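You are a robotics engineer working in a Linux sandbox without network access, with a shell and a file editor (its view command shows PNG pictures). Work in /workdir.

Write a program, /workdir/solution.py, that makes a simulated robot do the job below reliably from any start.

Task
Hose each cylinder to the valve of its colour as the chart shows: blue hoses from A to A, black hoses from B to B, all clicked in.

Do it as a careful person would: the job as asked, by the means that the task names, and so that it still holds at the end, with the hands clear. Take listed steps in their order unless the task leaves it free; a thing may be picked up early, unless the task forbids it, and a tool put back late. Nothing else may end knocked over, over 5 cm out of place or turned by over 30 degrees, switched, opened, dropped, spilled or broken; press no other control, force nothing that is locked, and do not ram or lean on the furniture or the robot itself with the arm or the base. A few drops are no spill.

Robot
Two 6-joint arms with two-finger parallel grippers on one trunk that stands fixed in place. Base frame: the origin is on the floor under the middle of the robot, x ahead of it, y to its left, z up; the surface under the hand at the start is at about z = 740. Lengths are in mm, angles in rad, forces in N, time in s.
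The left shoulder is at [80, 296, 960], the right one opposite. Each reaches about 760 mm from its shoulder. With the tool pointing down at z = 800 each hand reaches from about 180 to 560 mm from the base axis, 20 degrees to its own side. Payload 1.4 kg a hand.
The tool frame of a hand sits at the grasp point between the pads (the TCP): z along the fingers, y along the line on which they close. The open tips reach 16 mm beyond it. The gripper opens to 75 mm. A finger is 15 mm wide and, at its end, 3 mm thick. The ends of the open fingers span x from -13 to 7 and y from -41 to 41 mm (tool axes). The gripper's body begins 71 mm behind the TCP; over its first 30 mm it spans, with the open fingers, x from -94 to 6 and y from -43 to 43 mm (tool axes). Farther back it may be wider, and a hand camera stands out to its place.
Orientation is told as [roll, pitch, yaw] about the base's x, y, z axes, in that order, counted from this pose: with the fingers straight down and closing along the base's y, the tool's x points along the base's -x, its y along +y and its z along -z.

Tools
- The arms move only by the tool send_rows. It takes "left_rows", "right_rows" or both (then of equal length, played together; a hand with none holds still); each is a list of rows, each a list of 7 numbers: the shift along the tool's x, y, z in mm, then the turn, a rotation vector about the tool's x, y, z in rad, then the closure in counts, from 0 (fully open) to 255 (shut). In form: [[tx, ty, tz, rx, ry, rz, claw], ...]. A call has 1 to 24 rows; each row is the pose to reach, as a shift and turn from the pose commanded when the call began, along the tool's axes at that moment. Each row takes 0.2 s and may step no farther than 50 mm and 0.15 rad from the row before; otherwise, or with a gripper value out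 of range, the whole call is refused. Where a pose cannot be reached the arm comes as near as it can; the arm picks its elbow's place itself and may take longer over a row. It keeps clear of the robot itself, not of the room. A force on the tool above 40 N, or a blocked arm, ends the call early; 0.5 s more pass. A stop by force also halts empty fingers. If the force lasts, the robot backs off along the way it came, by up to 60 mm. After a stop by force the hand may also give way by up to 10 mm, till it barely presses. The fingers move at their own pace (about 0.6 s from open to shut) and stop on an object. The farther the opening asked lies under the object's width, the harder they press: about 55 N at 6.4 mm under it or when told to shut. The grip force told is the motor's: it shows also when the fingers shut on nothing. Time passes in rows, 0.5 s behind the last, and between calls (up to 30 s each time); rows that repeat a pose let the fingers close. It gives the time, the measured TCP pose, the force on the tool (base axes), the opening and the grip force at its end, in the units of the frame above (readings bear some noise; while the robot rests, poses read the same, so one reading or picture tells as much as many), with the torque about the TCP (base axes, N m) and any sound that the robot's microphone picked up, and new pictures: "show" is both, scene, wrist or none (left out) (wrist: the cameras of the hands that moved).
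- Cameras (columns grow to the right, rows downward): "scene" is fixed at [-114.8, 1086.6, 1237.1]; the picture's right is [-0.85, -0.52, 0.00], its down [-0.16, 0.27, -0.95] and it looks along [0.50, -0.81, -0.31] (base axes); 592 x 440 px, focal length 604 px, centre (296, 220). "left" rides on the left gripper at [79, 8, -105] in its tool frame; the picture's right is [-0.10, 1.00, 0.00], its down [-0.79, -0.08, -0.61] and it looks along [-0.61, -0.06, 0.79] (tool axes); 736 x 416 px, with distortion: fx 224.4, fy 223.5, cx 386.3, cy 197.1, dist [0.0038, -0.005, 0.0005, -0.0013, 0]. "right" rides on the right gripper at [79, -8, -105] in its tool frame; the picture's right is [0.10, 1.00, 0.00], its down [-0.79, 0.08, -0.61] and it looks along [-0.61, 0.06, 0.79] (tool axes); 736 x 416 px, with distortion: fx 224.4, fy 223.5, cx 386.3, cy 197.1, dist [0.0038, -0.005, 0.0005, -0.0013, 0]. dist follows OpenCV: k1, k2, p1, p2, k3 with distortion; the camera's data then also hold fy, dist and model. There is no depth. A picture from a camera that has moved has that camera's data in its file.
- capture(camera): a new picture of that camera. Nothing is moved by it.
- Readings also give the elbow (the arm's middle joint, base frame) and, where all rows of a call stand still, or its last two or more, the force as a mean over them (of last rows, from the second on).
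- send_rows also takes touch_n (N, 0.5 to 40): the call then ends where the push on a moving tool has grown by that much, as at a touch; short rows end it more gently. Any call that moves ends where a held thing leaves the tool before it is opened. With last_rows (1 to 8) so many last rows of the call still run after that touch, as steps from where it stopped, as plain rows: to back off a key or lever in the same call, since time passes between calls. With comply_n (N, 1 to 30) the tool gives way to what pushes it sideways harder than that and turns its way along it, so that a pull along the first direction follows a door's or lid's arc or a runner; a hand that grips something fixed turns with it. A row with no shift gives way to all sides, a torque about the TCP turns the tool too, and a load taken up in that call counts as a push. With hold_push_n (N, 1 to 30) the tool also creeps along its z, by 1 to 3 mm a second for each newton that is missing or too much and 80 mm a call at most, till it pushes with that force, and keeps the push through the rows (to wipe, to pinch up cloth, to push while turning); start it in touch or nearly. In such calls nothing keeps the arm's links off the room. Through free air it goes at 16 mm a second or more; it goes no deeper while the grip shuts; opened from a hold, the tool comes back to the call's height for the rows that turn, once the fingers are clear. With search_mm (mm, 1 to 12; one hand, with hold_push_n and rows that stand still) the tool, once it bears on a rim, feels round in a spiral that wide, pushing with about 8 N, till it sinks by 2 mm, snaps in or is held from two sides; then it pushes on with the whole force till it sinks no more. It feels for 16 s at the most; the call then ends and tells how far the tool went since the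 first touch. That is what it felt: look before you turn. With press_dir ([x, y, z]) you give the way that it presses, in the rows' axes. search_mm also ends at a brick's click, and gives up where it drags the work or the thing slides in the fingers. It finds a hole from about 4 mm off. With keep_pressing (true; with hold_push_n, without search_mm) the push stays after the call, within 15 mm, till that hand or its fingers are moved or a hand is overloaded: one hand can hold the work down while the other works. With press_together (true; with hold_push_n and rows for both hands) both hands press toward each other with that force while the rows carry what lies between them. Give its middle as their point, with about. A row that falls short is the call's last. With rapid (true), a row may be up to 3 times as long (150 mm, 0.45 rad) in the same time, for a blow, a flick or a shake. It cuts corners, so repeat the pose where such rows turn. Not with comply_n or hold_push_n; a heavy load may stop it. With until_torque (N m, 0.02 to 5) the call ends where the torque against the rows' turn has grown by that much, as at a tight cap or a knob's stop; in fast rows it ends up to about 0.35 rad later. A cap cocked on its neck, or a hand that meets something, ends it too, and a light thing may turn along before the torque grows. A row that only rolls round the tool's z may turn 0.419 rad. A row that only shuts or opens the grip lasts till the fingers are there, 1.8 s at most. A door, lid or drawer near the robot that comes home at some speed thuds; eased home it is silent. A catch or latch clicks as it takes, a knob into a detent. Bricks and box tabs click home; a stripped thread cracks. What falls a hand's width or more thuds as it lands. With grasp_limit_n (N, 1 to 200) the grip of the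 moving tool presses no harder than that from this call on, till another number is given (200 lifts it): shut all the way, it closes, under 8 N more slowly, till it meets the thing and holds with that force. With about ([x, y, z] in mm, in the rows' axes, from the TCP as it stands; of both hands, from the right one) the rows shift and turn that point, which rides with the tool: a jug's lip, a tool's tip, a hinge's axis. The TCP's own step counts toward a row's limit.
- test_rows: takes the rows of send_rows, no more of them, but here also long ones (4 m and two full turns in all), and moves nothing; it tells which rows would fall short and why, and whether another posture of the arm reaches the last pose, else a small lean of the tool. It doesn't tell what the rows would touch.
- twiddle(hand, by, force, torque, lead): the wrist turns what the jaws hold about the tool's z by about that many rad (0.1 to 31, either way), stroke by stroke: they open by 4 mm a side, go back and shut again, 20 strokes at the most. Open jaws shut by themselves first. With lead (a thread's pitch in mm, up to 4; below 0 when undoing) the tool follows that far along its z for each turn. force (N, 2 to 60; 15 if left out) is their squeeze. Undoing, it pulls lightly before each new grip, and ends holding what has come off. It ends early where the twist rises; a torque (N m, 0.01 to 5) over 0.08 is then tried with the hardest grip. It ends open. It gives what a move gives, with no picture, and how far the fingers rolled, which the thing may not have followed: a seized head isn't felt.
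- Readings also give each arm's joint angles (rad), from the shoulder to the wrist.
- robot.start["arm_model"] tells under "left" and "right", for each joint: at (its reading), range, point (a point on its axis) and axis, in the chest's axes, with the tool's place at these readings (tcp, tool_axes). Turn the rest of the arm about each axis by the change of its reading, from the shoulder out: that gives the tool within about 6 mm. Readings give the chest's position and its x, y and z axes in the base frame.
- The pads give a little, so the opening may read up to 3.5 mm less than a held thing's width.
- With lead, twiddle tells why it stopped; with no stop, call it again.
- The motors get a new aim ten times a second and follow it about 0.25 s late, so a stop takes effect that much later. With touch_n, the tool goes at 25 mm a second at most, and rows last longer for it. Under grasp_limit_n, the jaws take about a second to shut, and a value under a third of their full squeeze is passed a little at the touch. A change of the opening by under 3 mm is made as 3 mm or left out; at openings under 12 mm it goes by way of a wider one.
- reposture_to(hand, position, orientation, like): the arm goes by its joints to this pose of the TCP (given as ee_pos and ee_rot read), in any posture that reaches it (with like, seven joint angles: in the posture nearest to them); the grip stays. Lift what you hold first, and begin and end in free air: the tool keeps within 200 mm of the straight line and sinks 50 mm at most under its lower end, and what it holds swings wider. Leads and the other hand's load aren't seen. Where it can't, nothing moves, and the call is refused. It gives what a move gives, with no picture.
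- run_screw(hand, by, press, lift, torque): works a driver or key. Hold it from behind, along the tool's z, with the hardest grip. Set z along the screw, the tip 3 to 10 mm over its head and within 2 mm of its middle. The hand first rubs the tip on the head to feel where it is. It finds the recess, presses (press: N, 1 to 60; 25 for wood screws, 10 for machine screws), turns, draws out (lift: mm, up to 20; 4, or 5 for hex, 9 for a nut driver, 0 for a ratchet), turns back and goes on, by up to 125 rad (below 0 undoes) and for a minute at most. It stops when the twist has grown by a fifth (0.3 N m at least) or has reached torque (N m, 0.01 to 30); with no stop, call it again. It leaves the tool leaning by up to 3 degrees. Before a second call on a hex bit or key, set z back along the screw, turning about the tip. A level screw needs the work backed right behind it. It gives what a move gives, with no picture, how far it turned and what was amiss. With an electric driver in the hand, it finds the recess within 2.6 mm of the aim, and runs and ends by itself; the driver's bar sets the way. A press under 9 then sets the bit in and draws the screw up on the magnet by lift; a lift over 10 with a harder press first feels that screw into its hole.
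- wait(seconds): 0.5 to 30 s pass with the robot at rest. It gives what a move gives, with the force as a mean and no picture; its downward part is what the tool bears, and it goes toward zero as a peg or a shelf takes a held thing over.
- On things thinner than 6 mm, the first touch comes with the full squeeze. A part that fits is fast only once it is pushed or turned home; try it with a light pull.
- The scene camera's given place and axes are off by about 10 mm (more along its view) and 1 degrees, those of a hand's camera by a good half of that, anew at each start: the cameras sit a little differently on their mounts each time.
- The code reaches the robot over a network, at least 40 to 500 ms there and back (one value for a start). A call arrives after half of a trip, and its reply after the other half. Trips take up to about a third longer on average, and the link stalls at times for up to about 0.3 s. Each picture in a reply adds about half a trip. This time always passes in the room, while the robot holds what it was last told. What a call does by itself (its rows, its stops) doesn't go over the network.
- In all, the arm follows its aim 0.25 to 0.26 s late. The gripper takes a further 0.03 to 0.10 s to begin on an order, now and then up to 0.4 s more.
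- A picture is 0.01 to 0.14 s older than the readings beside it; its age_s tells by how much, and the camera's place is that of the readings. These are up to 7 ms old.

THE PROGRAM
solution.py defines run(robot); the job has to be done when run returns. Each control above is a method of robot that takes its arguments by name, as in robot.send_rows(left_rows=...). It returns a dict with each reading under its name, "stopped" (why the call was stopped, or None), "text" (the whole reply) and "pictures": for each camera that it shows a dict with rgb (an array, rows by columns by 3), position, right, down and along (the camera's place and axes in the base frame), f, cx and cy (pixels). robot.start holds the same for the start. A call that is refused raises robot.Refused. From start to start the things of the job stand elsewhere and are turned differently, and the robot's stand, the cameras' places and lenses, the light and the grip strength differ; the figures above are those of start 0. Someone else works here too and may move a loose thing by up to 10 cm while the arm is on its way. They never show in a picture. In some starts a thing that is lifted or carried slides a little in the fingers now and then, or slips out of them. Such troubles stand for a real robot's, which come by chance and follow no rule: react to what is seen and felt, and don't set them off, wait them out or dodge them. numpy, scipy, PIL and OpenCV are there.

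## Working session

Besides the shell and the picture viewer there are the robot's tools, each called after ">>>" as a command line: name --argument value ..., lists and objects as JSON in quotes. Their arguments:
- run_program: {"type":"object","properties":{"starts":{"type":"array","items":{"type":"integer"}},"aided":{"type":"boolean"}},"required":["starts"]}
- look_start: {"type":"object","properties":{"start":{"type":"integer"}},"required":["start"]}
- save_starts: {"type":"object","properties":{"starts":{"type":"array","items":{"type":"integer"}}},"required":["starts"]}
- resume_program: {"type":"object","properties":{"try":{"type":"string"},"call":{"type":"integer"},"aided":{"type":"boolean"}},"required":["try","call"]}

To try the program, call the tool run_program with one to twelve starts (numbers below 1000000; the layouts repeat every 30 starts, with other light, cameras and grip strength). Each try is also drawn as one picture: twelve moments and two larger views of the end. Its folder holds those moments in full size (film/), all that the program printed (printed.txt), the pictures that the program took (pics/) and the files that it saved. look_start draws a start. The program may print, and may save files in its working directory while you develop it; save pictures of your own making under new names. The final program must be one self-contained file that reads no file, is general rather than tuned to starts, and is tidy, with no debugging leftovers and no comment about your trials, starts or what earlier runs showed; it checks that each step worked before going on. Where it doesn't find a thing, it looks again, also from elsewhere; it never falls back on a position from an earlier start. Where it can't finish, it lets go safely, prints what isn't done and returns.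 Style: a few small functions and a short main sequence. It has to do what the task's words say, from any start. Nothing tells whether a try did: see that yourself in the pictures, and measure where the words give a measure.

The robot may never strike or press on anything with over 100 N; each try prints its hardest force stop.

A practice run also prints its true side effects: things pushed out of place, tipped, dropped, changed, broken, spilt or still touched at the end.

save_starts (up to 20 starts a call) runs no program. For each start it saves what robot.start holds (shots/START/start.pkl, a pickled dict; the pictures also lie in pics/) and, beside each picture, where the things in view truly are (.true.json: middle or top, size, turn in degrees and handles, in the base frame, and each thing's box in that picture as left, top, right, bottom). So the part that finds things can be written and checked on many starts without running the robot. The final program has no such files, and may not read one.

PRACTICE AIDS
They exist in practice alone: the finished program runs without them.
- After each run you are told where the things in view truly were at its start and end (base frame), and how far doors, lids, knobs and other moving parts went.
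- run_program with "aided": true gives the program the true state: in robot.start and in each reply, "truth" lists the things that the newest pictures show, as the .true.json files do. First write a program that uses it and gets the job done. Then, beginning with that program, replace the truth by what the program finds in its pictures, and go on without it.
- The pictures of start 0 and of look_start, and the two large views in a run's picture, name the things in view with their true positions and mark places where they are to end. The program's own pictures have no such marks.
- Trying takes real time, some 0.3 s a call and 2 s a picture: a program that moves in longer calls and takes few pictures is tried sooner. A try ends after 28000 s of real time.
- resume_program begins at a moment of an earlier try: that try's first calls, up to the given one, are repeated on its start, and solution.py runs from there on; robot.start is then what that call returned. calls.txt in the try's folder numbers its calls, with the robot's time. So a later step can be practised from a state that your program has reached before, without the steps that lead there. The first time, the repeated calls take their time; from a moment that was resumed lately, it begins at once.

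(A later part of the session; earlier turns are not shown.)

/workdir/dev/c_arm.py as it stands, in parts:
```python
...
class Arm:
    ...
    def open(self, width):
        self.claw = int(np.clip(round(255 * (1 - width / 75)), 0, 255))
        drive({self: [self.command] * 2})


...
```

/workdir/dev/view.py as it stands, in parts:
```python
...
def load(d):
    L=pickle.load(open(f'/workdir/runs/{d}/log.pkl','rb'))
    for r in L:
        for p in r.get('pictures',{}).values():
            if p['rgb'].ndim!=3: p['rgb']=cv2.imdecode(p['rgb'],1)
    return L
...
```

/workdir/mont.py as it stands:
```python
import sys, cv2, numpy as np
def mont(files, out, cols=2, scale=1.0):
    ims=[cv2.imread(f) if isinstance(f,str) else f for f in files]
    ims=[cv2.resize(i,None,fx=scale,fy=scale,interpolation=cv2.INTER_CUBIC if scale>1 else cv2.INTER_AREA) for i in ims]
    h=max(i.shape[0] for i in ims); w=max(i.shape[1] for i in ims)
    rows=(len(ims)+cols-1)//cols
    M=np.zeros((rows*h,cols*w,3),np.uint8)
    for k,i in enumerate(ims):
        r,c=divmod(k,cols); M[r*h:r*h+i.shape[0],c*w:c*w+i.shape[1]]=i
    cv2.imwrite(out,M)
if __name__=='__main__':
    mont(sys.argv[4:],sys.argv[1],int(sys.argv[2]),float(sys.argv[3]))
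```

```bash
cd /workdir/dev; cat d_plate.py e_plugs.py
```

```text
# ---------------------------------------------------------------- the plate and the calibration

# Ports in the plate's frame (x away from the robot, y to its left, z = 0 on the white tops):
# for each of three rows valve A, valve B, cylinder A, cylinder B.
PORTS = np.array([[x, y, 0.0] for x in (-56, 0, 56) for y in (119, 67, -21, -116)])
PORT_IS_A = np.arange(12) % 2 == 0
PATCHES = np.array([[[x, y, 0.0] for x in (-56, 0, 56)] for y in (93, -68)])  # colours of the valves, of the cylinders
TABLE_Z, PORT_HEIGHT = 740.0, 38.0


def plane(half, step):
    g = np.arange(-int(half / step), int(half / step) + 1) * step
    return np.stack([*np.meshgrid(g, g, indexing="ij"), np.zeros((len(g), len(g)))], -1)


def ring_response(red, step):
    """Correlation of a top view with a port's ring on its white ground."""
    r = norm(plane(11.5, step))
    mask = (r <= 11.5).astype(np.float32)
    ring = np.clip((r - 8.5) / max(step, 1.0) + 0.5, 0, 1)
    ring = (ring - ring[r <= 11.5].mean()) * mask

    def smear(image, kernel):
        return cv2.filter2D(image, -1, kernel.astype(np.float32), borderType=cv2.BORDER_REPLICATE)
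    spread = smear(red * red, mask) - smear(red, mask) ** 2 / mask.sum()
    return smear(red, ring / np.linalg.norm(ring)) / np.sqrt(np.maximum(spread, 0) + 144 * mask.sum())


def spot_ports(view):
    """Pairs ports with rings of the picture, knowing only that the plate lies crosswise on the table."""
    grid = plane(330, 1.0) + [450, 30, TABLE_Z + PORT_HEIGHT]
    top = view.sample(grid)
    score = ring_response(top[..., 0], 1.0)
    peaks = (score == cv2.dilate(score, np.ones((15, 15)))) & (score > 0.6)
    colour = cv2.blur(top, (11, 11))[peaks]
    found, model = grid[peaks] @ [1, 1j, 0], PORTS @ [1, 1j, 0]
    unlike = PORT_IS_A[:, None] != (colour[:, 2] > 1.5 * colour[:, 0] + 10)
    pairs = np.argwhere(~unlike)
    best, best_gaps = 0, np.full((12, 1), 99)
    for a, i in pairs:
        for b, j in pairs[pairs[:, 0] > a]:
            k = (found[j] - found[i]) / (model[b] - model[a])
            if 0.8 < abs(k) < 1.25 and abs(np.angle(k)) < 0.7:
                gaps = abs((found[i] + k * (model - model[a]))[:, None] - found) + 99 * unlike
                votes = np.maximum(0, 1 - (gaps.min(1) / 10) ** 2).sum()
                if votes > best:
                    best, best_gaps = votes, gaps
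    ports = np.flatnonzero(best_gaps.min(1) < 10)
    return ports, view.project(grid[peaks][best_gaps.argmin(1)[ports]]) if len(ports) else None


def trace_ports(view, T, reach=4.0, step=0.4, half_hidden=None):
    """Exact pixels of the free ports, sought near where a camera at T (plate frame) would see them."""
    patch, k = plane(11.5 + reach, step), int(reach / step)
    ports, pixels = [], []
    for i, port in enumerate(PORTS):
        px = view.project(patch + port, T)
        if unit(T[:3, 3] - port)[2] < 0.2 or not view.inside(px).all():
            continue
        red = sample(view.rgb[..., 0], px)
        white, n = np.percentile(red, 75), len(patch) // 2
        s = ring_response(np.clip(red, 0.45 * white, white), step)[n - k:n + k + 1, n - k:n + k + 1]
        a, b = np.unravel_index(s.argmax(), s.shape)
        if s[a, b] > (0.5 if i == half_hidden else 0.8) and 0 < min(a, b) and max(a, b) < 2 * k:
            off = [peak_offset(*s[a - 1:a + 2, b]) + a - k, peak_offset(*s[a, b - 1:b + 2]) + b - k, 0]
            ports.append(i)
            pixels.append(view.project(port + step * np.array(off), T))
    return np.array(ports, int), np.array(pixels).reshape(-1, 2)


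def peak_offset(a, b, c):
    return (c - a) / (2 * (2 * b - a - c) + 1e-9)


def camera_from_ports(view, T, ports, pixels, mm=20.0, rad=0.1):
    """The camera's pose (plate frame) that fits the pixels, within about mm and rad of T."""
    def residual(x):
        return np.r_[(view.project(PORTS[ports], T @ twist(x)) - pixels).ravel() / 0.12, x[:3] / mm, x[3:] / rad]
    return T @ twist(fit(residual, np.zeros(6)))


def arch(hose):
    """Points of a hose that joins two ports, in the plate's frame."""
    a, b = PORTS[list(hose)]
    t = np.linspace(0, np.pi, 40)[:, None]
    return (a + b) / 2 + np.cos(t) * (a - b) / 2 + (205 - 0.4 * norm(a - b)) * np.sin(t).clip(0) ** 0.7 * UP


class Plate:
    def __init__(self, arms):
        self.arms, self.sightings, self.colours, self.hoses = arms, [], [], []
        self.place = np.array([450.0, 30.0, TABLE_Z + PORT_HEIGHT, 0.0])

    @property
    def T(self):
        return shift(self.place[:3]) @ turn(2, self.place[3])

    @property
    def solid(self):
        """Boxes round the table, the blocks on the plate and the chart behind it."""
        return self.place[:3] + np.array([[[-230, -900, -99], [900, 900, -PORT_HEIGHT]], [[-76, -150, -40], [76, 185, 0]],
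                                          [[168, -218, -40], [400, 218, 60]], [[205, -218, 60], [400, 218, 260]]])

    @property
    def boxes(self):
        """The same, and boxes round the hoses that are plugged in."""
        arches = [apply(self.T, arch(hose)) for hose in self.hoses]
        return np.array([*self.solid, *([points.min(0) - 12, points.max(0) + 12] for points in arches)])

    def sight(self, arm, view):
        """Finds the plate in a picture; keeps the camera's pose for the calibration, and the blocks' colours."""
        T = inv(self.T) @ view.T
        known = sum(s[0] is arm for s in self.sightings) > 2
        ports, pixels = trace_ports(view, T, 9.0, 0.6) if known else spot_ports(view)
        for _ in range(3):
            if len(ports) < (5 if known else 7) or len(set(ports // 4)) < (2 if known else 3):
                return False
            T = camera_from_ports(view, T, ports, pixels, 200, 0.5)
            ports, pixels = trace_ports(view, T)
        self.sightings.append((arm, arm.q, T))
        rgb = sample(blur(view.rgb, 1.0), view.project(PATCHES, T)) + 5
        self.colours.append(np.where(in_the_open(apply(inv(T), PATCHES))[..., None], unit(rgb), np.nan))
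        self.calibrate()
        return True

    def wanted(self):
        """The hoses of the chart, each as its port on a valve and its port on the cylinder of the same colour."""
        valves, cylinders = np.nanmedian(self.colours, 0)
        dbg('colours', valves.round(2).tolist(), cylinders.round(2).tolist())
        rows = min(permutations(range(3)), key=lambda rows: norm(valves - cylinders[list(rows)]).sum())
        if not norm(valves - cylinders[list(rows)]).max() < 0.25:
            raise Mishap("the colours of the valves and the cylinders could not be matched")
        return [(4 * valve + b, 4 * cylinder + 2 + b) for valve, cylinder in enumerate(rows) for b in (0, 1)]

    def calibrate(self):
        """Fits the plate's place, the joints' offsets and the cameras' mounts to all sightings."""
        spread = np.r_[0.02, 0.015, 0.02, 0.04, 0.03, 0.05, 6, 6, 6, 0.01, 0.01, 0.01]

        def residual(x):
            out = [[(x[2] - TABLE_Z - PORT_HEIGHT) / 0.5]]
            for arm, error in zip(self.arms, x[4:].reshape(2, 12)):
                out.append(error / spread)
                mine = [s for s in self.sightings if s[0] is arm]
                if mine:
                    seen = shift(x[:3]) @ turn(2, x[3]) @ np.array([s[2] for s in mine])
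                    D = inv(seen) @ arm.tool_at(np.array([s[1] for s in mine]), error) @ arm.eye(error)
                    out += [D[:, :3, 3].ravel() / 0.8, D[:, [2, 0, 1], [1, 2, 0]].ravel() / 0.0035]
            return np.concatenate(out)
        x = fit(residual, np.r_[self.place, self.arms[0].error, self.arms[1].error])
        self.place, self.arms[0].error, self.arms[1].error = x[:4], x[4:16], x[16:]
        self.rms=np.sqrt(np.mean(residual(x)**2)) #dbg


def park(arm, plate):
    goal = aim([250, arm.sign * 440, 960], arm.sign * 0.4)
    if norm(arm.tool[:3, 3] - goal[:3, 3]) > 40:
        arm.travel(goal, plate.boxes)


def learn_plate(arms):
    """Each hand looks at the plate from many sides: that places the plate and calibrates the arm."""
    plate = Plate(arms)
    for arm in arms:
        park(arm, plate)
    for arm in arms:
        s, views = arm.sign, []
        for p, yaw, lean in (([370, s * 100, 960], 0, 0), ([400, s * 150, 950], -s * 0.5, 0.1), ([350, s * 40, 940], 0, 0.2),
                             ([300, s * 100, 990], 0, 0), ([450, s * 100, 990], 0, 0.1)):
            arm.travel(aim(p, yaw, lean), plate.boxes)
            views.append(arm.view())
            if plate.sight(arm, views[-1]):
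                break
        else:
            raise Mishap("the " + arm.side + " hand did not see the plate")
        for yaw, lean in ((-1.5, 0.3), (-0.6, 0.45), (0.2, 0.3), (1.0, -0.5), (1.5, -0.6), (-0.9, -0.3), (-1.6, 0.8),
                          (-1.0, 0.9), (-0.5, 0.9), (0, 0.9), (-0.7, 1.1)):
            T = over_plate(arm, plate, s * yaw, lean)
            if T is not None:
                arm.travel(T, plate.boxes)
                views.append(arm.view())
                plate.sight(arm, views[-1])
        arm.find_middle(views)
        park(arm, plate)
    return plate


def over_plate(arm, plate, yaw, lean):
    """A reachable pose of this yaw and lean whose camera has the ports in the open part of its picture."""
    spots = np.stack(np.meshgrid(np.arange(-220, 80, 20), np.arange(-260, 261, 20), [100, 130, 160, 200]), -1)
    T = aim(apply(plate.T, spots.reshape(-1, 3)), yaw, lean)
    eye = inv(plate.T) @ T @ arm.eye()
    c = apply(inv(eye), PORTS)
    seen = (in_the_open(c) & (eye[:, 2:3, 3] > 0.35 * norm(c))).sum(1)
    score = np.where(arm.room(T, plate.boxes) > 30, seen - norm(c).mean(1) / 50, -99)
    return T[score.argmax()] if score.max() > 2 else None


def in_the_open(c):
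    """Whether points (camera axes) show in the part of a hand's picture that the gripper leaves free."""
    x, y = c[..., 0] / np.maximum(c[..., 2], 1), c[..., 1] / np.maximum(c[..., 2], 1)
    return (c[..., 2] > 40) & (abs(x) < 1.35) & (y > -0.75) & (y < np.maximum(-0.2, (abs(x) - 0.65) * 0.9))


# ---------------------------------------------------------------- seeing plugs

# A plug is a frame at the tip of its nipple whose x points out of the plug; its parts end at these x.
SHOULDER, HEXAGON, COLLAR = -10.0, -30.0, -38.0
TUBE, METAL, MAT = range(3)


def ramp(x, low, high):
    return np.clip((x - low) / (high - low), 0, 1).astype(np.float32)


def materials(view, colour):
    """Per pixel, how much it looks like hose of this colour, like metal and like the green mat."""
    log = np.log(blur(view.rgb, 0.6) + 4)
    tint = log - log[..., 1:2]
    green = (abs(tint.sum(-1) + 0.55) < 0.33) & (tint.max(-1) < 0.12) & (log[..., 1] > 3.4)
    if green.sum() < 2000:
        return np.zeros_like(log)
    usual = np.median(tint[green], 0)
    tint, bright = tint - usual, log[..., 1] - np.percentile(log[..., 1][green], 60)
    mat = 1 - ramp(norm(tint) / -usual.sum(), 0.15, 0.56)
    blue, light = ramp(tint[..., 2] - tint[..., 0], 0.3, 0.9), ramp(bright + tint[..., 0], -0.25, 0.15)
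    black = (1 - mat) * (1 - blue) * (1 - light)
    return np.dstack([blue if colour == "blue" else black, (1 - mat) * (1 - blue) * light, mat])


def plug_at(x, y, heading, tilt):
    """Plug(s) that touch the table, with the tip at x, y, pointing toward heading and tilted from upright."""
    z = TABLE_Z + np.maximum(2.4 * np.sin(tilt), 6.8 * np.sin(tilt) - 10 * np.cos(tilt))
    return shift(np.stack(np.broadcast_arrays(x, y, z), -1)) @ turn(2, heading) @ turn(1, np.pi / 2 - np.asarray(tilt))


def beside(view, maps, plugs, along, across):
    """The materials seen so far along the plugs and so far across them."""
    tip, axis = plugs[..., None, :3, 3], plugs[..., None, :3, 0]
    side = unit(np.cross(axis, tip - view.T[:3, 3]))
    return sample(maps, view.project(tip + np.reshape(along, (-1, 1)) * axis + np.reshape(across, (-1, 1)) * side))


def likeness(view, maps, plugs, standing):
    """From 0 to 1: metal on the hexagon, hose behind it and the bare mat beside them; standing metal mirrors the mat."""
    def mean(along, across):
        return beside(view, maps, plugs, *np.meshgrid(along, across)).mean(-2).T
    hexagon, collar = mean([-13, -20, -27], [-4, 0, 4]), mean([-34], [-3, 0, 3])
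    hose, by_hose = mean([-42, -49, -56], [0]), mean([-44, -54], [-8, 8])
    by_hexagon, ahead = mean([-15, -25], [-11, 11]), mean([-3], [-7, 7])
    tube = (collar[TUBE] + hose[TUBE]) / 2 - 0.8 * by_hose[TUBE]
    metal = (hexagon[METAL] + 1 - hexagon[MAT]) / 2 - 0.5 * (by_hexagon[METAL] + collar[METAL] + hexagon[TUBE])
    if standing:
        metal = 1 - 0.6 * hexagon[TUBE] - 0.5 * (by_hexagon[METAL] + collar[METAL])
    bare = (by_hose[MAT] + by_hexagon[MAT] + ahead[MAT]) / 3
    return np.cbrt(np.maximum(tube, 0) * np.maximum(metal, 0) * bare)


def outline(eye, rays, plug, shape=np.zeros(5)):
    """For each ray: whether it meets the plug, whether that is on the metal, and how far along and across it passes.

    The shape holds the hose's bend, and by how much hose, hexagon and the metal's rear end seem to be wider."""
    axis, back = plug[:3, 0], eye - plug[:3, 3]
    side, cos = unit(np.cross(axis, rays)), rays @ axis
    u = (back @ axis - cos * (rays @ back)) / (1 - cos ** 2)
    v = side @ back - side @ plug[:3, 1:3] @ shape[:2] * (np.minimum(u - COLLAR, 0) / 40) ** 2
    soft = 3.2 * norm(back) / 224

    def slant(radius):
        return np.sqrt(np.maximum(radius ** 2 - v ** 2, 0)) * cos / np.sqrt(1 - cos ** 2)

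    def cover(radius, rear, front, grow):
        h = abs(slant(radius))
        return np.prod(np.clip((np.array([radius - abs(v), u - rear + h, front + h - u]) + grow) / soft + 0.5, 0, 1), 0)
    parts = [cover(3, -999, SHOULDER, shape[2]), cover(5.5, COLLAR, SHOULDER, shape[2]),
             cover(7, HEXAGON, SHOULDER, shape[3]), cover(2.5, HEXAGON, -1.5, shape[3])]
    return np.max(parts, 0), np.clip((u - slant(6) - HEXAGON + shape[4]) / soft + 0.5, 0, 1), u, v


def refine_plug(views, maps, plug, prior, hose=30):
    """Fits a plug to its pictures; prior(plug) adds what else is known of it, in standard deviations."""
    pixels = []
    for view, image in zip(views, maps):
        ends = view.project(apply(plug, [[5, 0, 0], [COLLAR - hose, 0, 0]]))
        low, high = np.clip([ends.min(0) - 25, ends.max(0) + 25], 0, view.size - 1).astype(int)
        px = np.mgrid[low[0]:high[0] + 1, low[1]:high[1] + 1].reshape(2, -1).T
        rays, seen = view.rays(px), image[px[:, 1], px[:, 0]]
        u, v = outline(view.T[:3, 3], rays, plug)[2:]
        wide = np.where(u > COLLAR - 3, 11, 7.5)
        clear = np.minimum(*(beside(view, image, plug, u, s * wide)[:, MAT] for s in (-1, 1))) > 0.7
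        near = (u < 4) & (u > COLLAR - hose) & (abs(v) < wide)
        edge, joint = near & clear & ((u < HEXAGON - 4) | (plug[2, 0] > -0.5)), (abs(u - HEXAGON) < 6) & (abs(v) < 4)
        pixels.append((view.T[:3, 3], rays[near], seen[near], edge[near], joint[near]))

    def moved(x):
        return plug @ shift(HEXAGON, 0, 0) @ twist([*x[:3], 0, x[3] / 30, x[4] / 30]) @ shift(-HEXAGON, 0, 0)

    def residual(x):
        out = [prior(moved(x)), x / [8, 8, 8, 8, 8, 3, 3, 0.5, 0.5, 0.1]]
        for eye, rays, seen, edge, joint in pixels:
            whole, metal = outline(eye, rays, moved(x), x[5:])[:2]
            weight = norm(eye - plug[:3, 3]) / 224
            out += [(whole - 1 + seen[:, MAT])[edge] * weight, (metal - 1 + seen[:, TUBE])[joint] * weight]
        return np.concatenate(out).astype(float)
    return moved(fit(residual, np.zeros(10), 8, eps=0.1))


def find_plugs(views, maps, centre, half, tilts=(np.pi / 2,), least=0.5):
    """Plugs on the table within half of centre, lying or at one of the tilts; the likeliest first, with scores."""
    soft = [blur(image, 0.8) for image in maps]
    spots, found = plane(half, 2.0).reshape(-1, 3) + [*centre[:2], 0], []
    for tilt in tilts:
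        out, _, height = apply(plug_at(0, 0, 0, tilt), [-34, 0, 0])
        at = spots + height * UP
        at = at[sample(soft[0], views[0].project(at))[:, TUBE] > 0.5]
        for heading in np.arange(0, 6.28, 0.2 / np.sin(tilt)) if len(at) else ():
            plugs = plug_at(at[:, 0] - out * np.cos(heading), at[:, 1] - out * np.sin(heading), heading, tilt)
            scores = np.mean([likeness(view, image, plugs, tilt < 1) for view, image in zip(views, soft)], 0)
            found += zip(scores[scores > least].tolist(), plugs[scores > least])
    kept = []
    for score, plug in sorted(found, key=lambda f: -f[0]):
        if all(norm((apply(inv(other) @ plug, [-30, 0, 0]) + [30, 0, 0]) / [26, 11, 11]) > 1 for _, other in kept):
            kept.append((score, plug))
    return kept


def flat_on_table(plug):
    return [(plug[2, 3] - TABLE_Z - 6.8) / 0.1, plug[2, 0] / 0.005]
```

```bash
cd /workdir/dev; cat f_fetch.py g_take.py z_dev.py; cat ev.py n.sh ed.py build.sh
```

```text
# ---------------------------------------------------------------- fetching a hose from the table

PICK_SLANT = np.radians(56)


class Grip:
    """A plug between the fingers: its pose in the tool frame, and the side to which its hose bends."""

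    def __init__(self, arm, plug, bend):
        self.plug, self.bend = plug, bend
        self.plug[1, 3] = arm.middle

    @property
    def slant(self):
        """The angle between the plug and the fingers."""
        return np.arctan2(self.plug[0, 0], self.plug[2, 0])


def grasp(plug, slant, depth, along=-24.0, roll=0.0):
    """Tool pose(s) with the camera on the nipple's side and the plug's axis so deep past the TCP."""
    return plug @ turn(0, roll) @ shift(along, 0, 0) @ aim([0, 0, 0], np.pi, slant - np.pi / 2) @ shift(0, 0, -depth)


def heading_of(plug):
    return np.arctan2(plug[1, 0], plug[0, 0])


def level(heading):
    return np.stack([np.cos(heading), np.sin(heading), 0 * heading], -1)


def trace_hose(view, tube, plug, steps=32):
    """Follows a lying hose from its plug round the bend: points 7 mm apart, and its heading at each."""
    turns = np.arange(-4, 5) * 0.09
    points, headings = apply(plug, [[[COLLAR, 0, -3.5]]]), np.full((1, 1), heading_of(plug) + np.pi)
    scores = np.zeros(1)
    for k in range(steps):
        ahead = headings[:, -1:] + turns
        spots = points[:, -1:] + 7 * level(ahead)
        gain = scores[:, None] + view.sample(spots, tube) - (8 if k < 14 else 1.5) * turns ** 2
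        old, new = np.unravel_index(np.argsort(-gain, None)[:400], gain.shape)
        points, headings = np.c_["1", points[old], spots[old, new, None]], np.c_[headings[old], ahead[old, new]]
        scores = gain[old, new]
    return points[0], headings[0]


class Look:
    """A picture of the table with its lying plugs of one colour, and maps of such hose and of bare mat."""

    def __init__(self, view, colour, centre, half):
        maps, disc = materials(view, colour), cv2.getStructuringElement(cv2.MORPH_ELLIPSE, (13, 13))
        on_mat = ramp(cv2.morphologyEx(maps[..., MAT], cv2.MORPH_CLOSE, disc), 0.8, 1)
        line = ramp(cv2.morphologyEx(np.log(blur(view.rgb[..., 1], 0.8) + 4), cv2.MORPH_BLACKHAT, disc), 0.08, 0.33)
        self.view, self.bare = view, np.minimum(maps[..., MAT], 1 - line)
        self.tube = blur(maps[..., TUBE] if colour == "blue" else np.maximum(line, maps[..., TUBE]) * on_mat, 1.0)
        found = find_plugs([view], [maps], centre, half, least=0.6)[:10]
        self.plugs = [refine_plug([view], [maps], plug, flat_on_table) for _, plug in found]

    def clutter(self, plug):
        """Square millimetres of other things where the fingers come down beside a plug."""
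        across = np.outer([-1, 1], np.arange(12, 21, 2))
        return 4 * ramp(1 - beside(self.view, self.bare, plug, *choices(np.arange(-60, -19, 2), across)), 0.4, 0.8).sum()


class Lying:
    """A hose on the table, traced in a picture from one of its plugs."""

    def __init__(self, look, plug):
        view, self.plug, self.clutter = look.view, plug, look.clutter(plug)
        self.points, self.headings = trace_hose(view, look.tube, plug)
        turned = self.headings[-1] - self.headings[0]
        self.bend, self.seen = np.sign(turned), view.sample(self.points, look.tube) > 0.35
        self.whole = abs(turned) > 1.9 and abs(self.headings[14] - self.headings[0]) < 1.1 and self.seen.mean() > 0.8
        gaps = np.outer([-1, 1], 5 + norm(plug[:3, 3] - view.T[:3, 3]) / 50 + np.array([0, 4, 8])).reshape(6, 1, 1)
        self.alone = view.sample(self.points + gaps * level(self.headings + np.pi / 2), look.bare).min(0) > 0.35
        self.cost = plug[0, 3] + 2 * min(self.clutter, 100) + 300 * (1 - self.alone.mean())


def pick_poses(plug):
    """Poses to look at a lying plug closely, to hover over it and to grip it."""
    return np.stack([grasp(plug @ shift(back, 0, up), PICK_SLANT, 16.5, -19) for back, up in ((-55, 22), (0, 22), (0, 0))], -3)


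def pick_room(arm, plate, plug):
    return arm.room(pick_poses(plug), plate.boxes[1:]).min(-1)


def pick(arm, plate, colour, hose):
    """Takes a lying plug after a close look at it."""
    close = pick_poses(hose.plug)[0]
    arm.open(23)
    arm.travel(arm.near(shift(50 * UP) @ close, plate.boxes, 5), plate.boxes)
    arm.move(close)
    look = Look(arm.view(), colour, apply(hose.plug, [-34, 0, 0]), 20)
    plug = min(look.plugs, key=lambda plug: norm(plug[:3, 3] - hose.plug[:3, 3]), default=None)
    if plug is None or plug[:3, 0] @ hose.plug[:3, 0] < 0.8 or pick_room(arm, plate, plug) < 2:
        raise Mishap("the plug was not where it had been seen")
    _, over, down = pick_poses(plug)
    arm.move(over)
    arm.settle(over, 1.0)
    arm.move(shift(-5 * UP) @ down, step=8)
    arm.open(0)
    miss = (arm.tool - down)[:3, 3]
    dbg('pick', arm.side, plug[:3, 3].round(), 'clutter %.0f %.0f' % (hose.clutter, look.clutter(plug)), 'miss', miss.round(1), arm.width, arm.force)
    if not (11.6 < arm.width < 15.5 and miss[2] < 1.5):
        raise Mishap("the fingers missed the lying plug")
    arm.grip = Grip(arm, inv(down) @ plug, hose.bend)
    arm.move(*(arm.near(shift(z * UP) @ down, plate.boxes, 5) for z in (60, 170)), step=15)


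def free_places(arm, plate, looks, bend):
    """Poses for the plug of a hose to be laid anew: on bare mat and easy to pick, the best first."""
    x, y, heading = choices(np.arange(210, 380, 30), np.arange(60, 400, 40), (1.5, 1.8, 2.1))
    plugs = plug_at(x, arm.sign * y, -arm.sign * heading, np.pi / 2)
    along, across = choices(np.arange(-215, 16, 5), np.arange(-30, 96, 5))
    area = apply(plugs, np.c_[along, -bend * across, 0 * along - 5])
    taken = np.max([look.view.sample(area, look.bare) for look in looks], 0) < 0.5
    room = np.min([pick_room(arm, plate, plugs @ turn(2, off)) for off in (-0.3, 0.3)], 0)
    cost = taken @ np.where(along > -90, 3, 1) + 10 * np.maximum(15 - room, 0) + abs(y - 250) / 4
    return plugs[np.argsort(cost)[:12]]


def plan_drag(arm, plate, looks, hose, tried):
    """Poses to pinch a lying hose, to lead it to a free place and to put it down there; None if it is out of reach."""
    k, flip, lean = choices(np.arange(2, len(hose.points) - 1), (0, np.pi), np.arange(-3, 7) * 0.15)
    low = np.c_[hose.points[k, :2], TABLE_Z + 16 * np.cos(lean) + 3 * abs(np.sin(lean))]
    pinch, crowded = aim(low, hose.headings[k] + flip, lean), ~(hose.alone[k - 1] & hose.alone[k] & hose.alone[k + 1])
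    cost = 2 * abs(k - 24) + 20 * abs(lean) + 100 * crowded + 300 * ~hose.seen[k] + 100 * failures(low, tried)
    for place in free_places(arm, plate, looks, hose.bend):
        down = place @ inv(hose.plug) @ pinch
        lead = shift(20 * place[:3, 0] + 100 * UP) @ down
        poses = np.stack([shift(12 * UP) @ pinch, shift(40 * UP) @ pinch, lead, shift(12 * UP) @ down], 1)
        best = arm.best_of(poses, cost, plate.boxes, 4)
        if best is not None and cost[best] < 300:
            return pinch[best], lead[best], down[best]
    return None


def drag(arm, plate, pinch, lead, down):
    """Lays a hose anew."""
    arm.open(25)
    arm.travel(shift(40 * UP) @ pinch, plate.boxes)
    arm.move(shift(15 * UP) @ pinch)
    arm.settle(shift(15 * UP) @ pinch, 1.0)
    arm.move(shift(-2.5 * UP) @ pinch, step=6)
    arm.open(0)
    dbg('pinch', arm.side, pinch[:3, 3].round(), (arm.tool - pinch)[:3, 3].round(1), arm.width, arm.force, 'to', down[:3, 3].round())
    if arm.width < 2.5:
        raise Mishap("the fingers missed the hose")
    arm.move(shift(40 * UP) @ pinch, step=15)
    arm.travel(lead, plate.boxes, 25)
    arm.move(shift(8 * UP) @ down, step=12)
    arm.open(25)
    arm.move(arm.near(shift(50 * UP) @ arm.tool, plate.boxes, 5))


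def failures(points, tried):
    """How often the fingers have already gone to these points."""
    return sum(norm((points - spot)[..., :2]) < 12 for spot in tried)


def survey(arm, plate, colour, looks, x, y, lean):
    """Adds a look at the table from over a spot; tells the hoses that show in it from a plug to the bend."""
    arm.travel(arm.near(aim([x, y, 950], arm.heading([x, y]) / 2, lean), plate.boxes), plate.boxes)
    looks.append(Look(arm.view(), colour, arm.tool[:3, 3] + [100, 0, 0], 280))
    hoses = [Lying(looks[-1], plug) for plug in looks[-1].plugs]
    for h in hoses: dbg('  plug', h.plug[:3, 3].round(), round(np.degrees(heading_of(h.plug))), 'clutter %.0f seen %.2f alone %.2f turn %.0f' % (h.clutter, h.seen.mean(), h.alone.mean(), np.degrees(h.headings[-1] - h.headings[0])), h.whole, 'room %.0f' % pick_room(arm, plate, h.plug))
    return [hose for hose in hoses if hose.whole]


def fetch(plate, colour, tried):
    """Ends with a hose of this colour hanging from one hand by a plug, or laid anew where that can be done."""
    own = plate.arms[colour != "blue"]
    for arm in (own, own.other):
        s, looks, hoses = arm.sign, [], []
        y = plate.place[1] * 0.6 + s * 320
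        park(arm.other, plate)
        arm.open(75)
        for k, spot in enumerate(((260, y, 0), (370, y, 0), (470, y, 0.25), (260, s * 80, 0), (330, y + s * 170, 0.1),
                                  (500, y - s * 90, 0.5), (490, y + s * 100, 0.45), (260, y + s * 90, -0.25))):
            hoses = sorted(hoses + survey(arm, plate, colour, looks, *spot), key=lambda hose: hose.cost)
            for hose in hoses:
                if (hose.clutter < 30 and (k > 1 or hose.alone.mean() > 0.9) and not failures(hose.plug[:3, 3], tried)
                        and pick_room(arm, plate, hose.plug) > 8):
                    tried.append(hose.plug[:3, 3])
                    return pick(arm, plate, colour, hose)
            for hose in hoses if k > 1 else ():
                poses = plan_drag(arm, plate, looks, hose, tried)
                if poses:
                    tried.append(poses[0][:3, 3])
                    return drag(arm, plate, *poses)
    raise Mishap("no " + colour + " hose was found within reach")


# ---------------------------------------------------------------- getting both ends into the hands

TAKE_SLANT, TAKE_DEPTH = np.radians(57), 11.0  # at less slant the gripper's body would push the hose away
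STANDING_TILT = np.radians(11)  # of the free plug, whose top the hose draws toward the holding hand


def stand(arm, plate):
    """Stands the free plug of the held hose on its nipple in front of the plate; tells about where it is."""
    s, side = arm.sign, -arm.sign * arm.grip.bend
    spot = np.array([plate.place[0] - 150 - 30 * side, 0, TABLE_Z])

    def holding(y, z):
        return aim(spot + [62 * side, s * y, z], -s * np.pi / 2, arm.grip.slant)
    if s * arm.tool[1, 3] > 150:
        arm.travel(arm.near(holding(300 + max(0, s * plate.place[1]), 200), plate.boxes), plate.boxes, 25)
        keep('hang', st=state(plate), side=arm.side, bend=arm.grip.bend); arm.view() #dbg
    arm.travel(arm.near(holding(30, 165), plate.boxes, 0), plate.boxes, 15)
    arm.robot.wait(seconds=1.5)
    keep('hang', st=state(plate), side=arm.side, bend=arm.grip.bend); arm.view() #dbg
    arm.move(holding(30, 90), holding(50, 60), step=8)
    return spot


def find_standing(arm, plate, colour, spot):
    """Measures the plug that stands near a spot from three sides."""
    arm.open(75)
    views = []
    for yaw in (-0.55, 0.55, 0):
        T = shift(spot) @ turn(2, yaw - arm.sign * np.pi / 2) @ aim([-75, 0, 125], 0, 0.3)
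        arm.travel(arm.near(T, plate.boxes, 8), plate.boxes)
        keep('look',st=state(plate),side=arm.side,what='stand',spot=spot) #dbg
        views.append(arm.view())
    maps = [materials(view, colour) for view in views]
    found = find_plugs(views, maps, spot + [0, 15 * arm.sign, 0], 65, np.radians([5, 15, 25, 35]), 0.65)
    dbg('  standing', [(round(f[0], 2), f[1][:3, 3].round().tolist()) for f in found[:3]]); tell(arm.robot, colour)

    def prior(plug):
        lifted = plug[2, 3] - plug_at(0, 0, 0, np.arccos(np.clip(-plug[2, 0], -1, 1)))[2, 3]
        return [lifted / 1.2, (arm.sign * plug[1, 0] - STANDING_TILT) / 0.01]
    for _, plug in found[:1]:
        plug = refine_plug(views, maps, refine_plug(views, maps, plug, prior, 40), prior, 40)
        if abs(prior(plug)[0]) < 8 and norm((plug - arm.other.tool)[:2, 3]) > 40:
            return plug
    raise Mishap("the free plug was not seen standing")


def take(arm, plate, colour, spot):
    """Grips the standing plug from the side."""
    plug = find_standing(arm, plate, colour, spot)
    at = grasp(plug, TAKE_SLANT, TAKE_DEPTH, roll=np.arange(0, 6.28, 0.1))
    poses = np.stack([at @ shift(15, 0, -35), at], 1)
    best = arm.best_of(poses, 100 * norm(at[:, :2, 1] - [arm.sign, 0]), plate.solid, 0)
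    if best is None:
        raise Mishap("the free plug is out of reach")
    before, at = poses[best]
    arm.open(32)
    arm.travel(before, plate.solid, 25)
    arm.settle(before, 1.5)
    arm.move(at, step=8)
    arm.settle(at, 1.5, 2)
    plug = inv(arm.tool) @ plug
    arm.open(0)
    dbg('take', arm.side, (arm.tool @ plug)[:3, 3].round(1), 'axis', (arm.tool @ plug)[:3, 0], 'miss', untwist(inv(at) @ arm.tool).round(2), arm.width)
    if not 11.3 < arm.width < 16.5:
        let_go(arm)
        raise Mishap("the fingers missed the free plug")
    arm.grip = Grip(arm, plug, -arm.other.grip.bend)


def let_go(arm):
    arm.grip = None
    arm.open(28)
    arm.move(arm.tool @ shift(0, 0, -25), shift(60 * UP) @ arm.tool @ shift(0, 0, -25), step=15)


def put_down(arm, plate):
    """Lays the held hose on the table in front of the plate."""
    s = arm.sign
    place = plug_at(max(plate.place[0] - 170 - 30 * s * arm.grip.bend, 240), s * 150, -s * 1.7, np.pi / 2)
    down = place @ inv(arm.grip.plug)
    arm.travel(arm.near(shift(0, s * 140, 190) @ down, plate.boxes, 5), plate.boxes, 20)
    arm.move(shift(0, s * 50, 50) @ down, shift(8 * UP) @ down, step=15)
    let_go(arm)


import pickle, time, traceback
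np.set_printoptions(precision=3, suppress=True, linewidth=220)
LOG=[]; NOTES=[]; REC=[None]
def dbg(*a):
    r=REC[0]
    NOTES.append(('[%d %.0fs] '%(r.n,r.t) if r else '')+' '.join(str(round(x,2)) if isinstance(x,float) else str(x) for x in a))
def keep(tag,**k): LOG.append(dict(tag=tag,n=REC[0].n if REC[0] else 0,**k))
class Rec:
    def __init__(s,robot):
        s.r=robot; s.n=0; s.t=0; s.start=dict(robot.start); s.Refused=robot.Refused; s.truth=s.start.get('truth')
        s.start.setdefault('arm_model',MODEL)
        LOG.append(s.slim(s.start,'start',{}))
    def slim(s,r,name,kw):
        d={k:v for k,v in r.items()}; d['call']=name; d['n']=s.n; d['kw']=kw
        if 'pictures' in d: d['pictures']={c:{**p,'rgb':cv2.imencode('.png',p['rgb'])[1]} for c,p in d['pictures'].items()}
        return d
    def __getattr__(s,name):
        def f(**kw):
            r=getattr(s.r,name)(**kw); s.n+=1; s.t=r.get('t',s.t)
            if r.get('truth'): s.truth=r['truth']
            LOG.append(s.slim(r,name,kw))
            extra=[l for l in r['text'].split('\n') if not l.startswith(('left_','right_','chest','t:','stops so far','left joints','right joints'))]
            if extra and name!='capture': dbg('  >>',' | '.join(extra)[:300])
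            return r
        return f
_run=run
def run(robot):
    REC[0]=Rec(robot); t0=time.process_time()
    try: _run(REC[0])
    except Exception: NOTES.append(traceback.format_exc()); print(traceback.format_exc().strip().split('\n')[-1][:80])
    finally:
        NOTES.append('cpu %.0f'%(time.process_time()-t0))
        pickle.dump(LOG,open('log.pkl','wb')); open('notes.txt','w').write('\n'.join(NOTES)+'\n')
# ev.py RUN [starts] : compact event codes
import glob,re,sys
M={'missed the lying':'!pick','not where it had':'!gone','not seen standing':'!stand','missed the free':'!take','did not go into':'!port','found within reach':'!none','missed the hose':'!pinch','caught in a hose':'!CAUGHT','slipped out':'!slip','was stopped':'!STOP','no room':'!room','free plug is out':'!reach','refused':'!REFUSED'}
for d in sorted(glob.glob('/workdir/runs/%s_*'%sys.argv[1])):
    if len(sys.argv)>2 and d.split('start')[1] not in sys.argv[2:]: continue
    o=[]; hose=None
    for l in open(d+'/notes.txt'):
        m=re.match(r'\[(\d+) (\d+)s\] (.*)',l)
        if not m:
            if 'Error' in l and 'Timeout' not in l: o.append(l.strip()[:80])
            continue
        n,t,b=m.groups(); w=b.split()
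        if w[0]=='STEP':
            h=re.search(r'\(.*?\)',b).group().replace(' ','')
            if h!=hose: o.append('\n   %s@%s'%(h,n)); hose=h
        elif w[0]=='pick': o.append('P')
        elif w[0]=='pinch': o.append('D')
        elif w[0]=='take': o.append('T')
        elif w[0]=='drag': o.append(w[1][0]+('+' if float(w[-1])>1.8 else '-'))
        elif w[0]=='pulse': o.append(w[1][0].upper()+('*' if w[-1]=='True' else '.'))
        elif w[0]=='held': o.append('H'+w[1][0])
        elif w[0]=='withdraw': o.append('w'+w[2].split('.')[0])
        elif w[0]=='MISHAP': o.append(next((v for k,v in M.items() if k in b),b[7:30])+'@'+n)
        elif w[0]=='DONE': o.append('=OK' if w[-1]=='True' else '=FAIL')
        elif w[0]=='NOTE': o.append('<'+' '.join(w[1:])+'>')
        elif w[0]=='>>':
            if 'pop' in b: o.append('POP@'+n)
            if 'thud' in b: o.append('thud')
    r=[]
    for x in o:
        if r and r[-1][0]==x: r[-1][1]+=1
        else: r.append([x,1])
    print(d.split('start')[1],t+'s',' '.join(x+(str(c) if c>1 else '') for x,c in r).replace('P T l+ r+ L* R* =OK','ok').replace('P T r+ l+ R* L* =OK','ok').replace('ok \n  ','ok'))
#!/bin/bash
# n.sh RUN_startS [from to] : compact notes
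grep -v '  plug \[\|   T \|colours\|plan \|STEP\|heard' /workdir/runs/$1/notes.txt | awk -v a=${2:-0} -v b=${3:-99999} '{n=substr($1,2)+0} n>=a && n<=b' | sed -E 's/ +/ /g; s/\[ /[/g; s/\.\]/]/g; s/\. / /g' | awk '/ drag /{n=split($0,p,"]"); s=p[1] "]" p[2] "]"; if(n>5) s=s " .." (n-5) ".."; for(i=(n>5?n-2:3);i<n;i++) s=s p[i] "]"; print s p[n]; next} / pulse /{sub(/\[[^]]*\] (True|False)/, $NF); print; next} {print}' | cut -c1-${W:-170}
def sub(f,*pairs):
    s=open(f).read()
    for a,b in pairs:
        assert s.count(a)==1,(f,a,s.count(a))
        s=s.replace(a,b)
    open(f,'w').write(s)
#!/bin/sh
cd /workdir/dev; cat "$@" model.py z_dev.py > ../solution.py; python3 -m py_compile ../solution.py; date
```

View /workdir/start0/pics/000_scene.png

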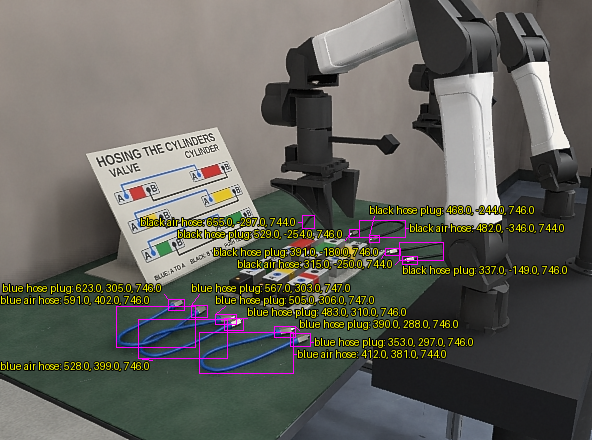

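```bash
cd /workdir; ls runs | tail -15; ls runs/046_start105 runs/046_start105/film; cat dev/t25.py; python3 dev/ev.py 046; nproc; df -h /workdir | tail -1
```

```text
043_start83
044_start68
045_start68
046_start102
046_start105
046_start109
046_start113
046_start68
046_start71
046_start74
046_start81
046_start92
046_start95
046_start96
046_start99
runs/046_start105:
calls.txt
film
film.png
log.pkl
notes.txt
pics
printed.txt
solution.py

runs/046_start105/film:
00_0s.png
01_54s.png
02_93s.png
03_154s.png
04_242s.png
05_372s.png
06_515s.png
07_714s.png
08_881s.png
09_1085s.png
10_1269s.png
11_1538s.png
from view import *
import os
if os.path.exists("/workdir/v/m.png"): os.remove("/workdir/v/m.png")
ims=[]
for a in sys.argv[2:]:
    s,ns=a.split(':')
    S={r['n']:(c,p,r) for c,p,r in shots(sys.argv[1]+'_start'+s)}
    for n in map(int,ns.split(',')):
        n=max(k for k in S if k<=n); c,p,r=S[n]; im=bgr(p); cv2.putText(im,'%s:%d %s'%(s,n,c),(5,15),0,0.5,(0,255,255),1); ims.append(im)
        print(s,n,[(np.array(t['centre'],int).tolist(),t.get('tilt')) for t in r.get('truth',[]) if 'plug' in t['name'] and (abs(t['centre'][1])<150 or t['centre'][2]>750)])
mont(ims,'/workdir/v/m.png',2)
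102 1521s 
   (8,6)@44 D7 !STOP@199 D3 !pinch@249 D !pinch@267 D !pinch@284 D !pinch@302 D5 !none@440 !none@476 !none@512 !none@548 !none@584 =FAIL 
   (5,3)@584 P T l+ r+ L* !STOP@685 =FAIL 
   (0,10)@689 !none@725 !none@761 !none@797 !none@833 D P T !STOP@923 r+ l+ !STOP@965 POP@967 r+ l+ R.4 r+ R.4 !port@1045
105 1532s 
   (5,3)@44 ok (0,10)@126 ok (9,7)@224 D3 ok (8,6)@385 D P T r-2 r+ l+ R.4 r+ R.3 R* L* =OK 
   (1,11)@577 D5 P T l+ r+ L. L* R* =OK 
   (4,2)@781 D P T r+ l+ R.4 r+ R.3 !STOP@917 r+ l- l+ R.4 !STOP@1005
109 1581s 
   (5,3)@45 ok (0,10)@129 P T r+ l+ R. R* L* =OK 
   (9,7)@232 ok (8,6)@339 P T r-4 !port@477 T r-2 l+ R.4 r+ R.4 !port@643 T r-4 !port@808 T r-4 !port@941 T r-4 POP@1057 !port@1086 T r-4 !port@1203
113 1569s 
   (5,3)@43 ok (0,10)@129 ok (9,7)@235 ok (8,6)@350 D ok (1,11)@465 D2 !none@542 !none@577 !none@612 !none@647 !none@682 !none@717 !none@752 !none@787 !none@822 !none@857 !none@892 !none@927
68 1566s 
   (5,3)@38 ok (8,6)@127 P T r+ l- l+ R* L* =OK 
   (1,11)@250 P T l+ r+ !STOP@331 POP@332 l+ r-4 Hr2 w-50 Hr2 w50 Hr2 w-85 Hr2 w85 Hr2 !CAUGHT@473 l+ r-4 Hr2 w-50 Hr2 w50 Hr2 w-85 Hr2 w85 Hr2 !CAUGHT@637 l+ r-4 Hr2 w-50 Hr2 w50 Hr2 w-85 Hr2 w85 Hr2 !CAUGHT@807 l+ r-4 Hr2 w-50 Hr2 w50 Hr2 w-85 Hr2 w85 Hr2 !CAUGHT@997 l+ r-4 Hr2 w-50 Hr2 w50 Hr2 w-85 Hr2 w85 Hr2 !CAUGHT@1151 l+ r-4 Hr2 w-50 Hr2 w50 Hr2 w-85 Hr2 w85 Hr2 !CAUGHT@1313
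71 1549s 
   (5,3)@40 P T !take@78 T l+ r+ L* R* =OK 
   (8,6)@160 ok (1,11)@265 P T l+ r+ L. L* R* =OK 
   (0,10)@390 P T !take@429 T !take@451 D P !pick@492 P !pick@505 P T r-3 r+ l- l+ R.4 r+ R.4 !port@713 T r-2 r+ l+ R.4 r+ R.4 !port@855 T r- r+ l+ R.4 r+ R.4 !port@1012 T r-4 !port@1119
74 1503s 
   (5,3)@41 P T l+ r+ L.4 l+ L.3 !slip@158 !stand@176 T !take@201 D3 P T l+ r+ L.4 l+ L.4 !port@399 T l+ r+ L* R.4 r+ R.4 r+ !STOP@513 =FAIL 
   (8,6)@517 P T r+ l+ R.4 r+ R* L* =OK 
   (1,11)@660 P T l- l+ r+ L. L* R* =OK 
   (0,10)@812 P T r+ l+ R* L* Hr w-50 Hr w50 Hr2 w-85 =OK 
   (9,7)@975 D2 P POP@1055 !STOP@1055 T !take@1077
81 1511s 
   (5,3)@42 D P T !take@99 T !take@124 P !stand@163 !stand@177 D P !stand@230 !stand@244 D P !stand@296 !stand@310 D2 P !pick@372 D P =FAIL 
   (0,10)@410 ok (9,7)@485 P thud !slip@513 D P !stand@565 T !take@590 P T l+ r+ L* R. R* =OK
92 1502s 
   (5,3)@41 P T l+ r+ L.4 l+ L.4 !port@167 T l+ r+ L* R* =OK 
   (8,6)@236 ok (1,11)@346 P T l+ r+ L.4 l+ L* R* =OK 
   (0,10)@482 P T r+ l+ R.4 r+ R.2 R* L* =OK 
   (9,7)@628 D P T l+ r+ L.4 l+ L.4 !port@779 T l+ r+ L.4 l+ L.4 !port@894 T l+ r+ L.4 l- l+ L.4 !port@1021 !stand@1034
95 1503s 
   (5,3)@43 P T !take@77 !stand@91 D2 P !pick@153 D P !pick@188 D3 P !pick@262 D3 P T l+ r+ L* R. R* =OK 
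   (0,10)@410 ok (9,7)@518 D2 ok (8,6)@669 P T r+ l+ R* L* Hr2 w-50 Hr2 w50 Hr2 w-85 Hr2 w85 Hr2 !CAUGHT@814 =FAIL 
   (1,11)@815 !none@851 !none@886 !none@921
96 1638s 
   (5,3)@43 ok (0,10)@132 ok (9,7)@240 P T l+ r+ L* R.3 R* =OK 
   (8,6)@364 P !stand@391 T !take@416 P T r+ l+ R* L* Hr w-50 Hr2 w50 Hr w-85 Hr2 w85 Hr2 !CAUGHT@558 POP@559 =FAIL 
   (1,11)@559 D !pinch@576 D !pinch@591 D P !pick@630 D3 P T l+ r+ !STOP@772 l+ r-4 Hr2 w-50 Hr2 w50 Hr2 w-85 Hr2 w85 Hr2 !CAUGHT@945 l+ r-4 Hl w-50 Hr2 w-50 Hr2 w50 Hr2 w-85 Hr2 w85 Hr2 !CAUGHT@1115
99 1509s 
   (5,3)@46 P T !take@84 T l+ r+ L* R* =OK 
   (0,10)@156 ok (9,7)@265 ok (8,6)@376 P T r+ l+ R.4 r+ R* !STOP@470 =FAIL 
   (1,11)@474 D2 P T l+ r+ L.4 l+ L. !STOP@640 !STOP@657 l-4 Hr2 w-50 Hr2 w50 Hr2 w-85 Hr2 w85 Hr2 !CAUGHT@790 l-4 Hr2 w-50 Hr2 w50 Hr2 w-85 Hr2 w85 Hr2 !CAUGHT@905 l-4 Hr2 w-50 Hr2 w50 Hr2 w-85 Hr2 w85 Hr2 !CAUGHT@1001 l-4 Hl w-50 Hr2 w-50 Hr2 w50 Hr2 w-85 Hr2 w85 Hr2 !CAUGHT@1104
2
/dev/vda        252G  7.7G   74G  10% /
```

```bash
cd /workdir; cat dev/view.py; python3 - <<'E'
import cv2,numpy as np
ims=[]
for s,f in (('105','07'),('105','09'),('113','09'),('92','09')):
    import glob
    p=glob.glob('runs/046_start%s/film/%s_*'%(s,f))[0]; im=cv2.imread(p); print(p,im.shape); ims.append(im)
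cv2.imwrite('v/m.png',np.vstack([np.hstack(ims[:2]),np.hstack(ims[2:])]))
E
python3 - <<'E'
import pickle
L=pickle.load(open('/workdir/runs/046_start113/log.pkl','rb'))
for r in L[::-1]:
    if r.get('truth'):
        for t in r['truth']:
            if 'hose' in t['name']: print(t)
        break
E
```

```text
import pickle, cv2, numpy as np, sys, glob
sys.path.insert(0,'/workdir')
from mont import mont
np.set_printoptions(precision=3, suppress=True, linewidth=220)
def load(d):
    L=pickle.load(open(f'/workdir/runs/{d}/log.pkl','rb'))
    for r in L:
        for p in r.get('pictures',{}).values():
            if p['rgb'].ndim!=3: p['rgb']=cv2.imdecode(p['rgb'],1)
    return L
def shots(d):
    out=[]
    for r in load(d):
        for c,p in r.get('pictures',{}).items():
            out.append((c,p,r))
    return out
def bgr(p): return np.ascontiguousarray(p['rgb'][:,:,::-1])
def dbg(*a): print(*a)
def keep(*a,**k): pass
class Rb: pass
def offline_arms(G,L,st):
    rb=Rb(); rb.start=dict(L[0]); rb.start['pictures']={s:dict(right=[1,0,0],down=[0,1,0],along=[0,0,1],position=[0,0,0]) for s in('left','right')}
    arms=[G['Arm'](rb,s) for s in('left','right')]
    for a,e,m,q in zip(arms,st['err'],st['mount'],st['q']): a.error=e; a.mount=m; a.q=q
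    arms[0].other,arms[1].other=arms[1],arms[0]
    return arms
def crop(rgb,c,w,h,k=2):
    M=np.array([[k,0,-k*(c[0]-w/2)],[0,k,-k*(c[1]-h/2)]],float)
    return cv2.warpAffine(np.ascontiguousarray(np.uint8(np.clip(rgb,0,255))[...,::-1]),M,(int(w*k),int(h*k)),flags=cv2.INTER_CUBIC)
runs/046_start105/film/07_714s.png (400, 640, 3)
runs/046_start105/film/09_1085s.png (400, 640, 3)
runs/046_start113/film/09_1038s.png (400, 640, 3)
runs/046_start92/film/09_1079s.png (400, 640, 3)
{'name': 'blue air hose', 'centre': [506.0, -17.0, 859.0], 'corners': [[555.0, -94.0, 804.0], [555.0, -94.0, 804.0], [444.0, 44.0, 804.0], [444.0, 44.0, 804.0]], 'top_z': 903.0}
{'name': 'blue hose plug', 'centre': [444.0, 44.0, 788.0], 'size': [15.0, 13.0, 38.0], 'yaw': 178.0, 'tilt': 3, 'foot_top_z': [768.0, 807.0]}
{'name': 'blue hose plug', 'centre': [556.0, -94.0, 788.0], 'size': [15.0, 13.0, 38.0], 'yaw': -157.0, 'tilt': 4, 'foot_top_z': [768.0, 807.0]}
{'name': 'blue air hose', 'centre': [530.0, -29.0, 881.0], 'corners': [[500.0, -94.0, 804.0], [556.0, 44.0, 804.0], [556.0, 44.0, 804.0], [500.0, -94.0, 804.0]], 'top_z': 942.0}
{'name': 'blue hose plug', 'centre': [556.0, 44.0, 788.0], 'size': [15.0, 13.0, 38.0], 'yaw': -179.0, 'tilt': 3, 'foot_top_z': [768.0, 807.0]}
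{'name': 'blue hose plug', 'centre': [500.0, -95.0, 787.0], 'size': [15.0, 13.0, 38.0], 'yaw': -159.0, 'tilt': 2, 'foot_top_z': [768.0, 806.0]}
{'name': 'blue air hose', 'centre': [686.0, 190.0, 744.0], 'corners': [[696.0, 99.0, 746.0], [712.0, 251.0, 743.0], [678.0, 259.0, 743.0], [639.0, 124.0, 746.0]], 'top_z': 746.0}
{'name': 'blue hose plug', 'centre': [632.0, 108.0, 746.0], 'size': [15.0, 13.0, 38.0], 'yaw': -24.0, 'tilt': 90, 'foot_top_z': [740.0, 753.0]}
{'name': 'blue hose plug', 'centre': [689.0, 83.0, 746.0], 'size': [15.0, 13.0, 38.0], 'yaw': -24.0, 'tilt': 90, 'foot_top_z': [740.0, 753.0]}
{'name': 'black air hose', 'centre': [480.0, -101.0, 853.0], 'corners': [[443.0, -189.0, 804.0], [499.0, -9.0, 804.0], [499.0, -9.0, 804.0], [443.0, -189.0, 804.0]], 'top_z': 891.0}
{'name': 'black hose plug', 'centre': [443.0, -190.0, 788.0], 'size': [15.0, 13.0, 38.0], 'yaw': 178.0, 'tilt': 2, 'foot_top_z': [768.0, 807.0]}
{'name': 'black hose plug', 'centre': [500.0, -8.0, 788.0], 'size': [15.0, 13.0, 38.0], 'yaw': 151.0, 'tilt': 4, 'foot_top_z': [768.0, 807.0]}
{'name': 'black air hose', 'centre': [510.0, -108.0, 835.0], 'corners': [[502.0, -194.0, 833.0], [556.0, -9.0, 804.0], [556.0, -9.0, 804.0], [474.0, -170.0, 853.0]], 'top_z': 858.0}
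{'name': 'black hose plug', 'centre': [500.0, -191.0, 788.0], 'size': [15.0, 13.0, 38.0], 'yaw': 148.0, 'tilt': 3, 'foot_top_z': [768.0, 807.0]}
{'name': 'black hose plug', 'centre': [556.0, -8.0, 788.0], 'size': [15.0, 13.0, 38.0], 'yaw': -161.0, 'tilt': 5, 'foot_top_z': [768.0, 807.0]}
{'name': 'black air hose', 'centre': [335.0, -329.0, 746.0], 'corners': [[355.0, -376.0, 745.0], [467.0, -298.0, 746.0], [233.0, -245.0, 734.0], [296.0, -364.0, 751.0]], 'top_z': 751.0}
```

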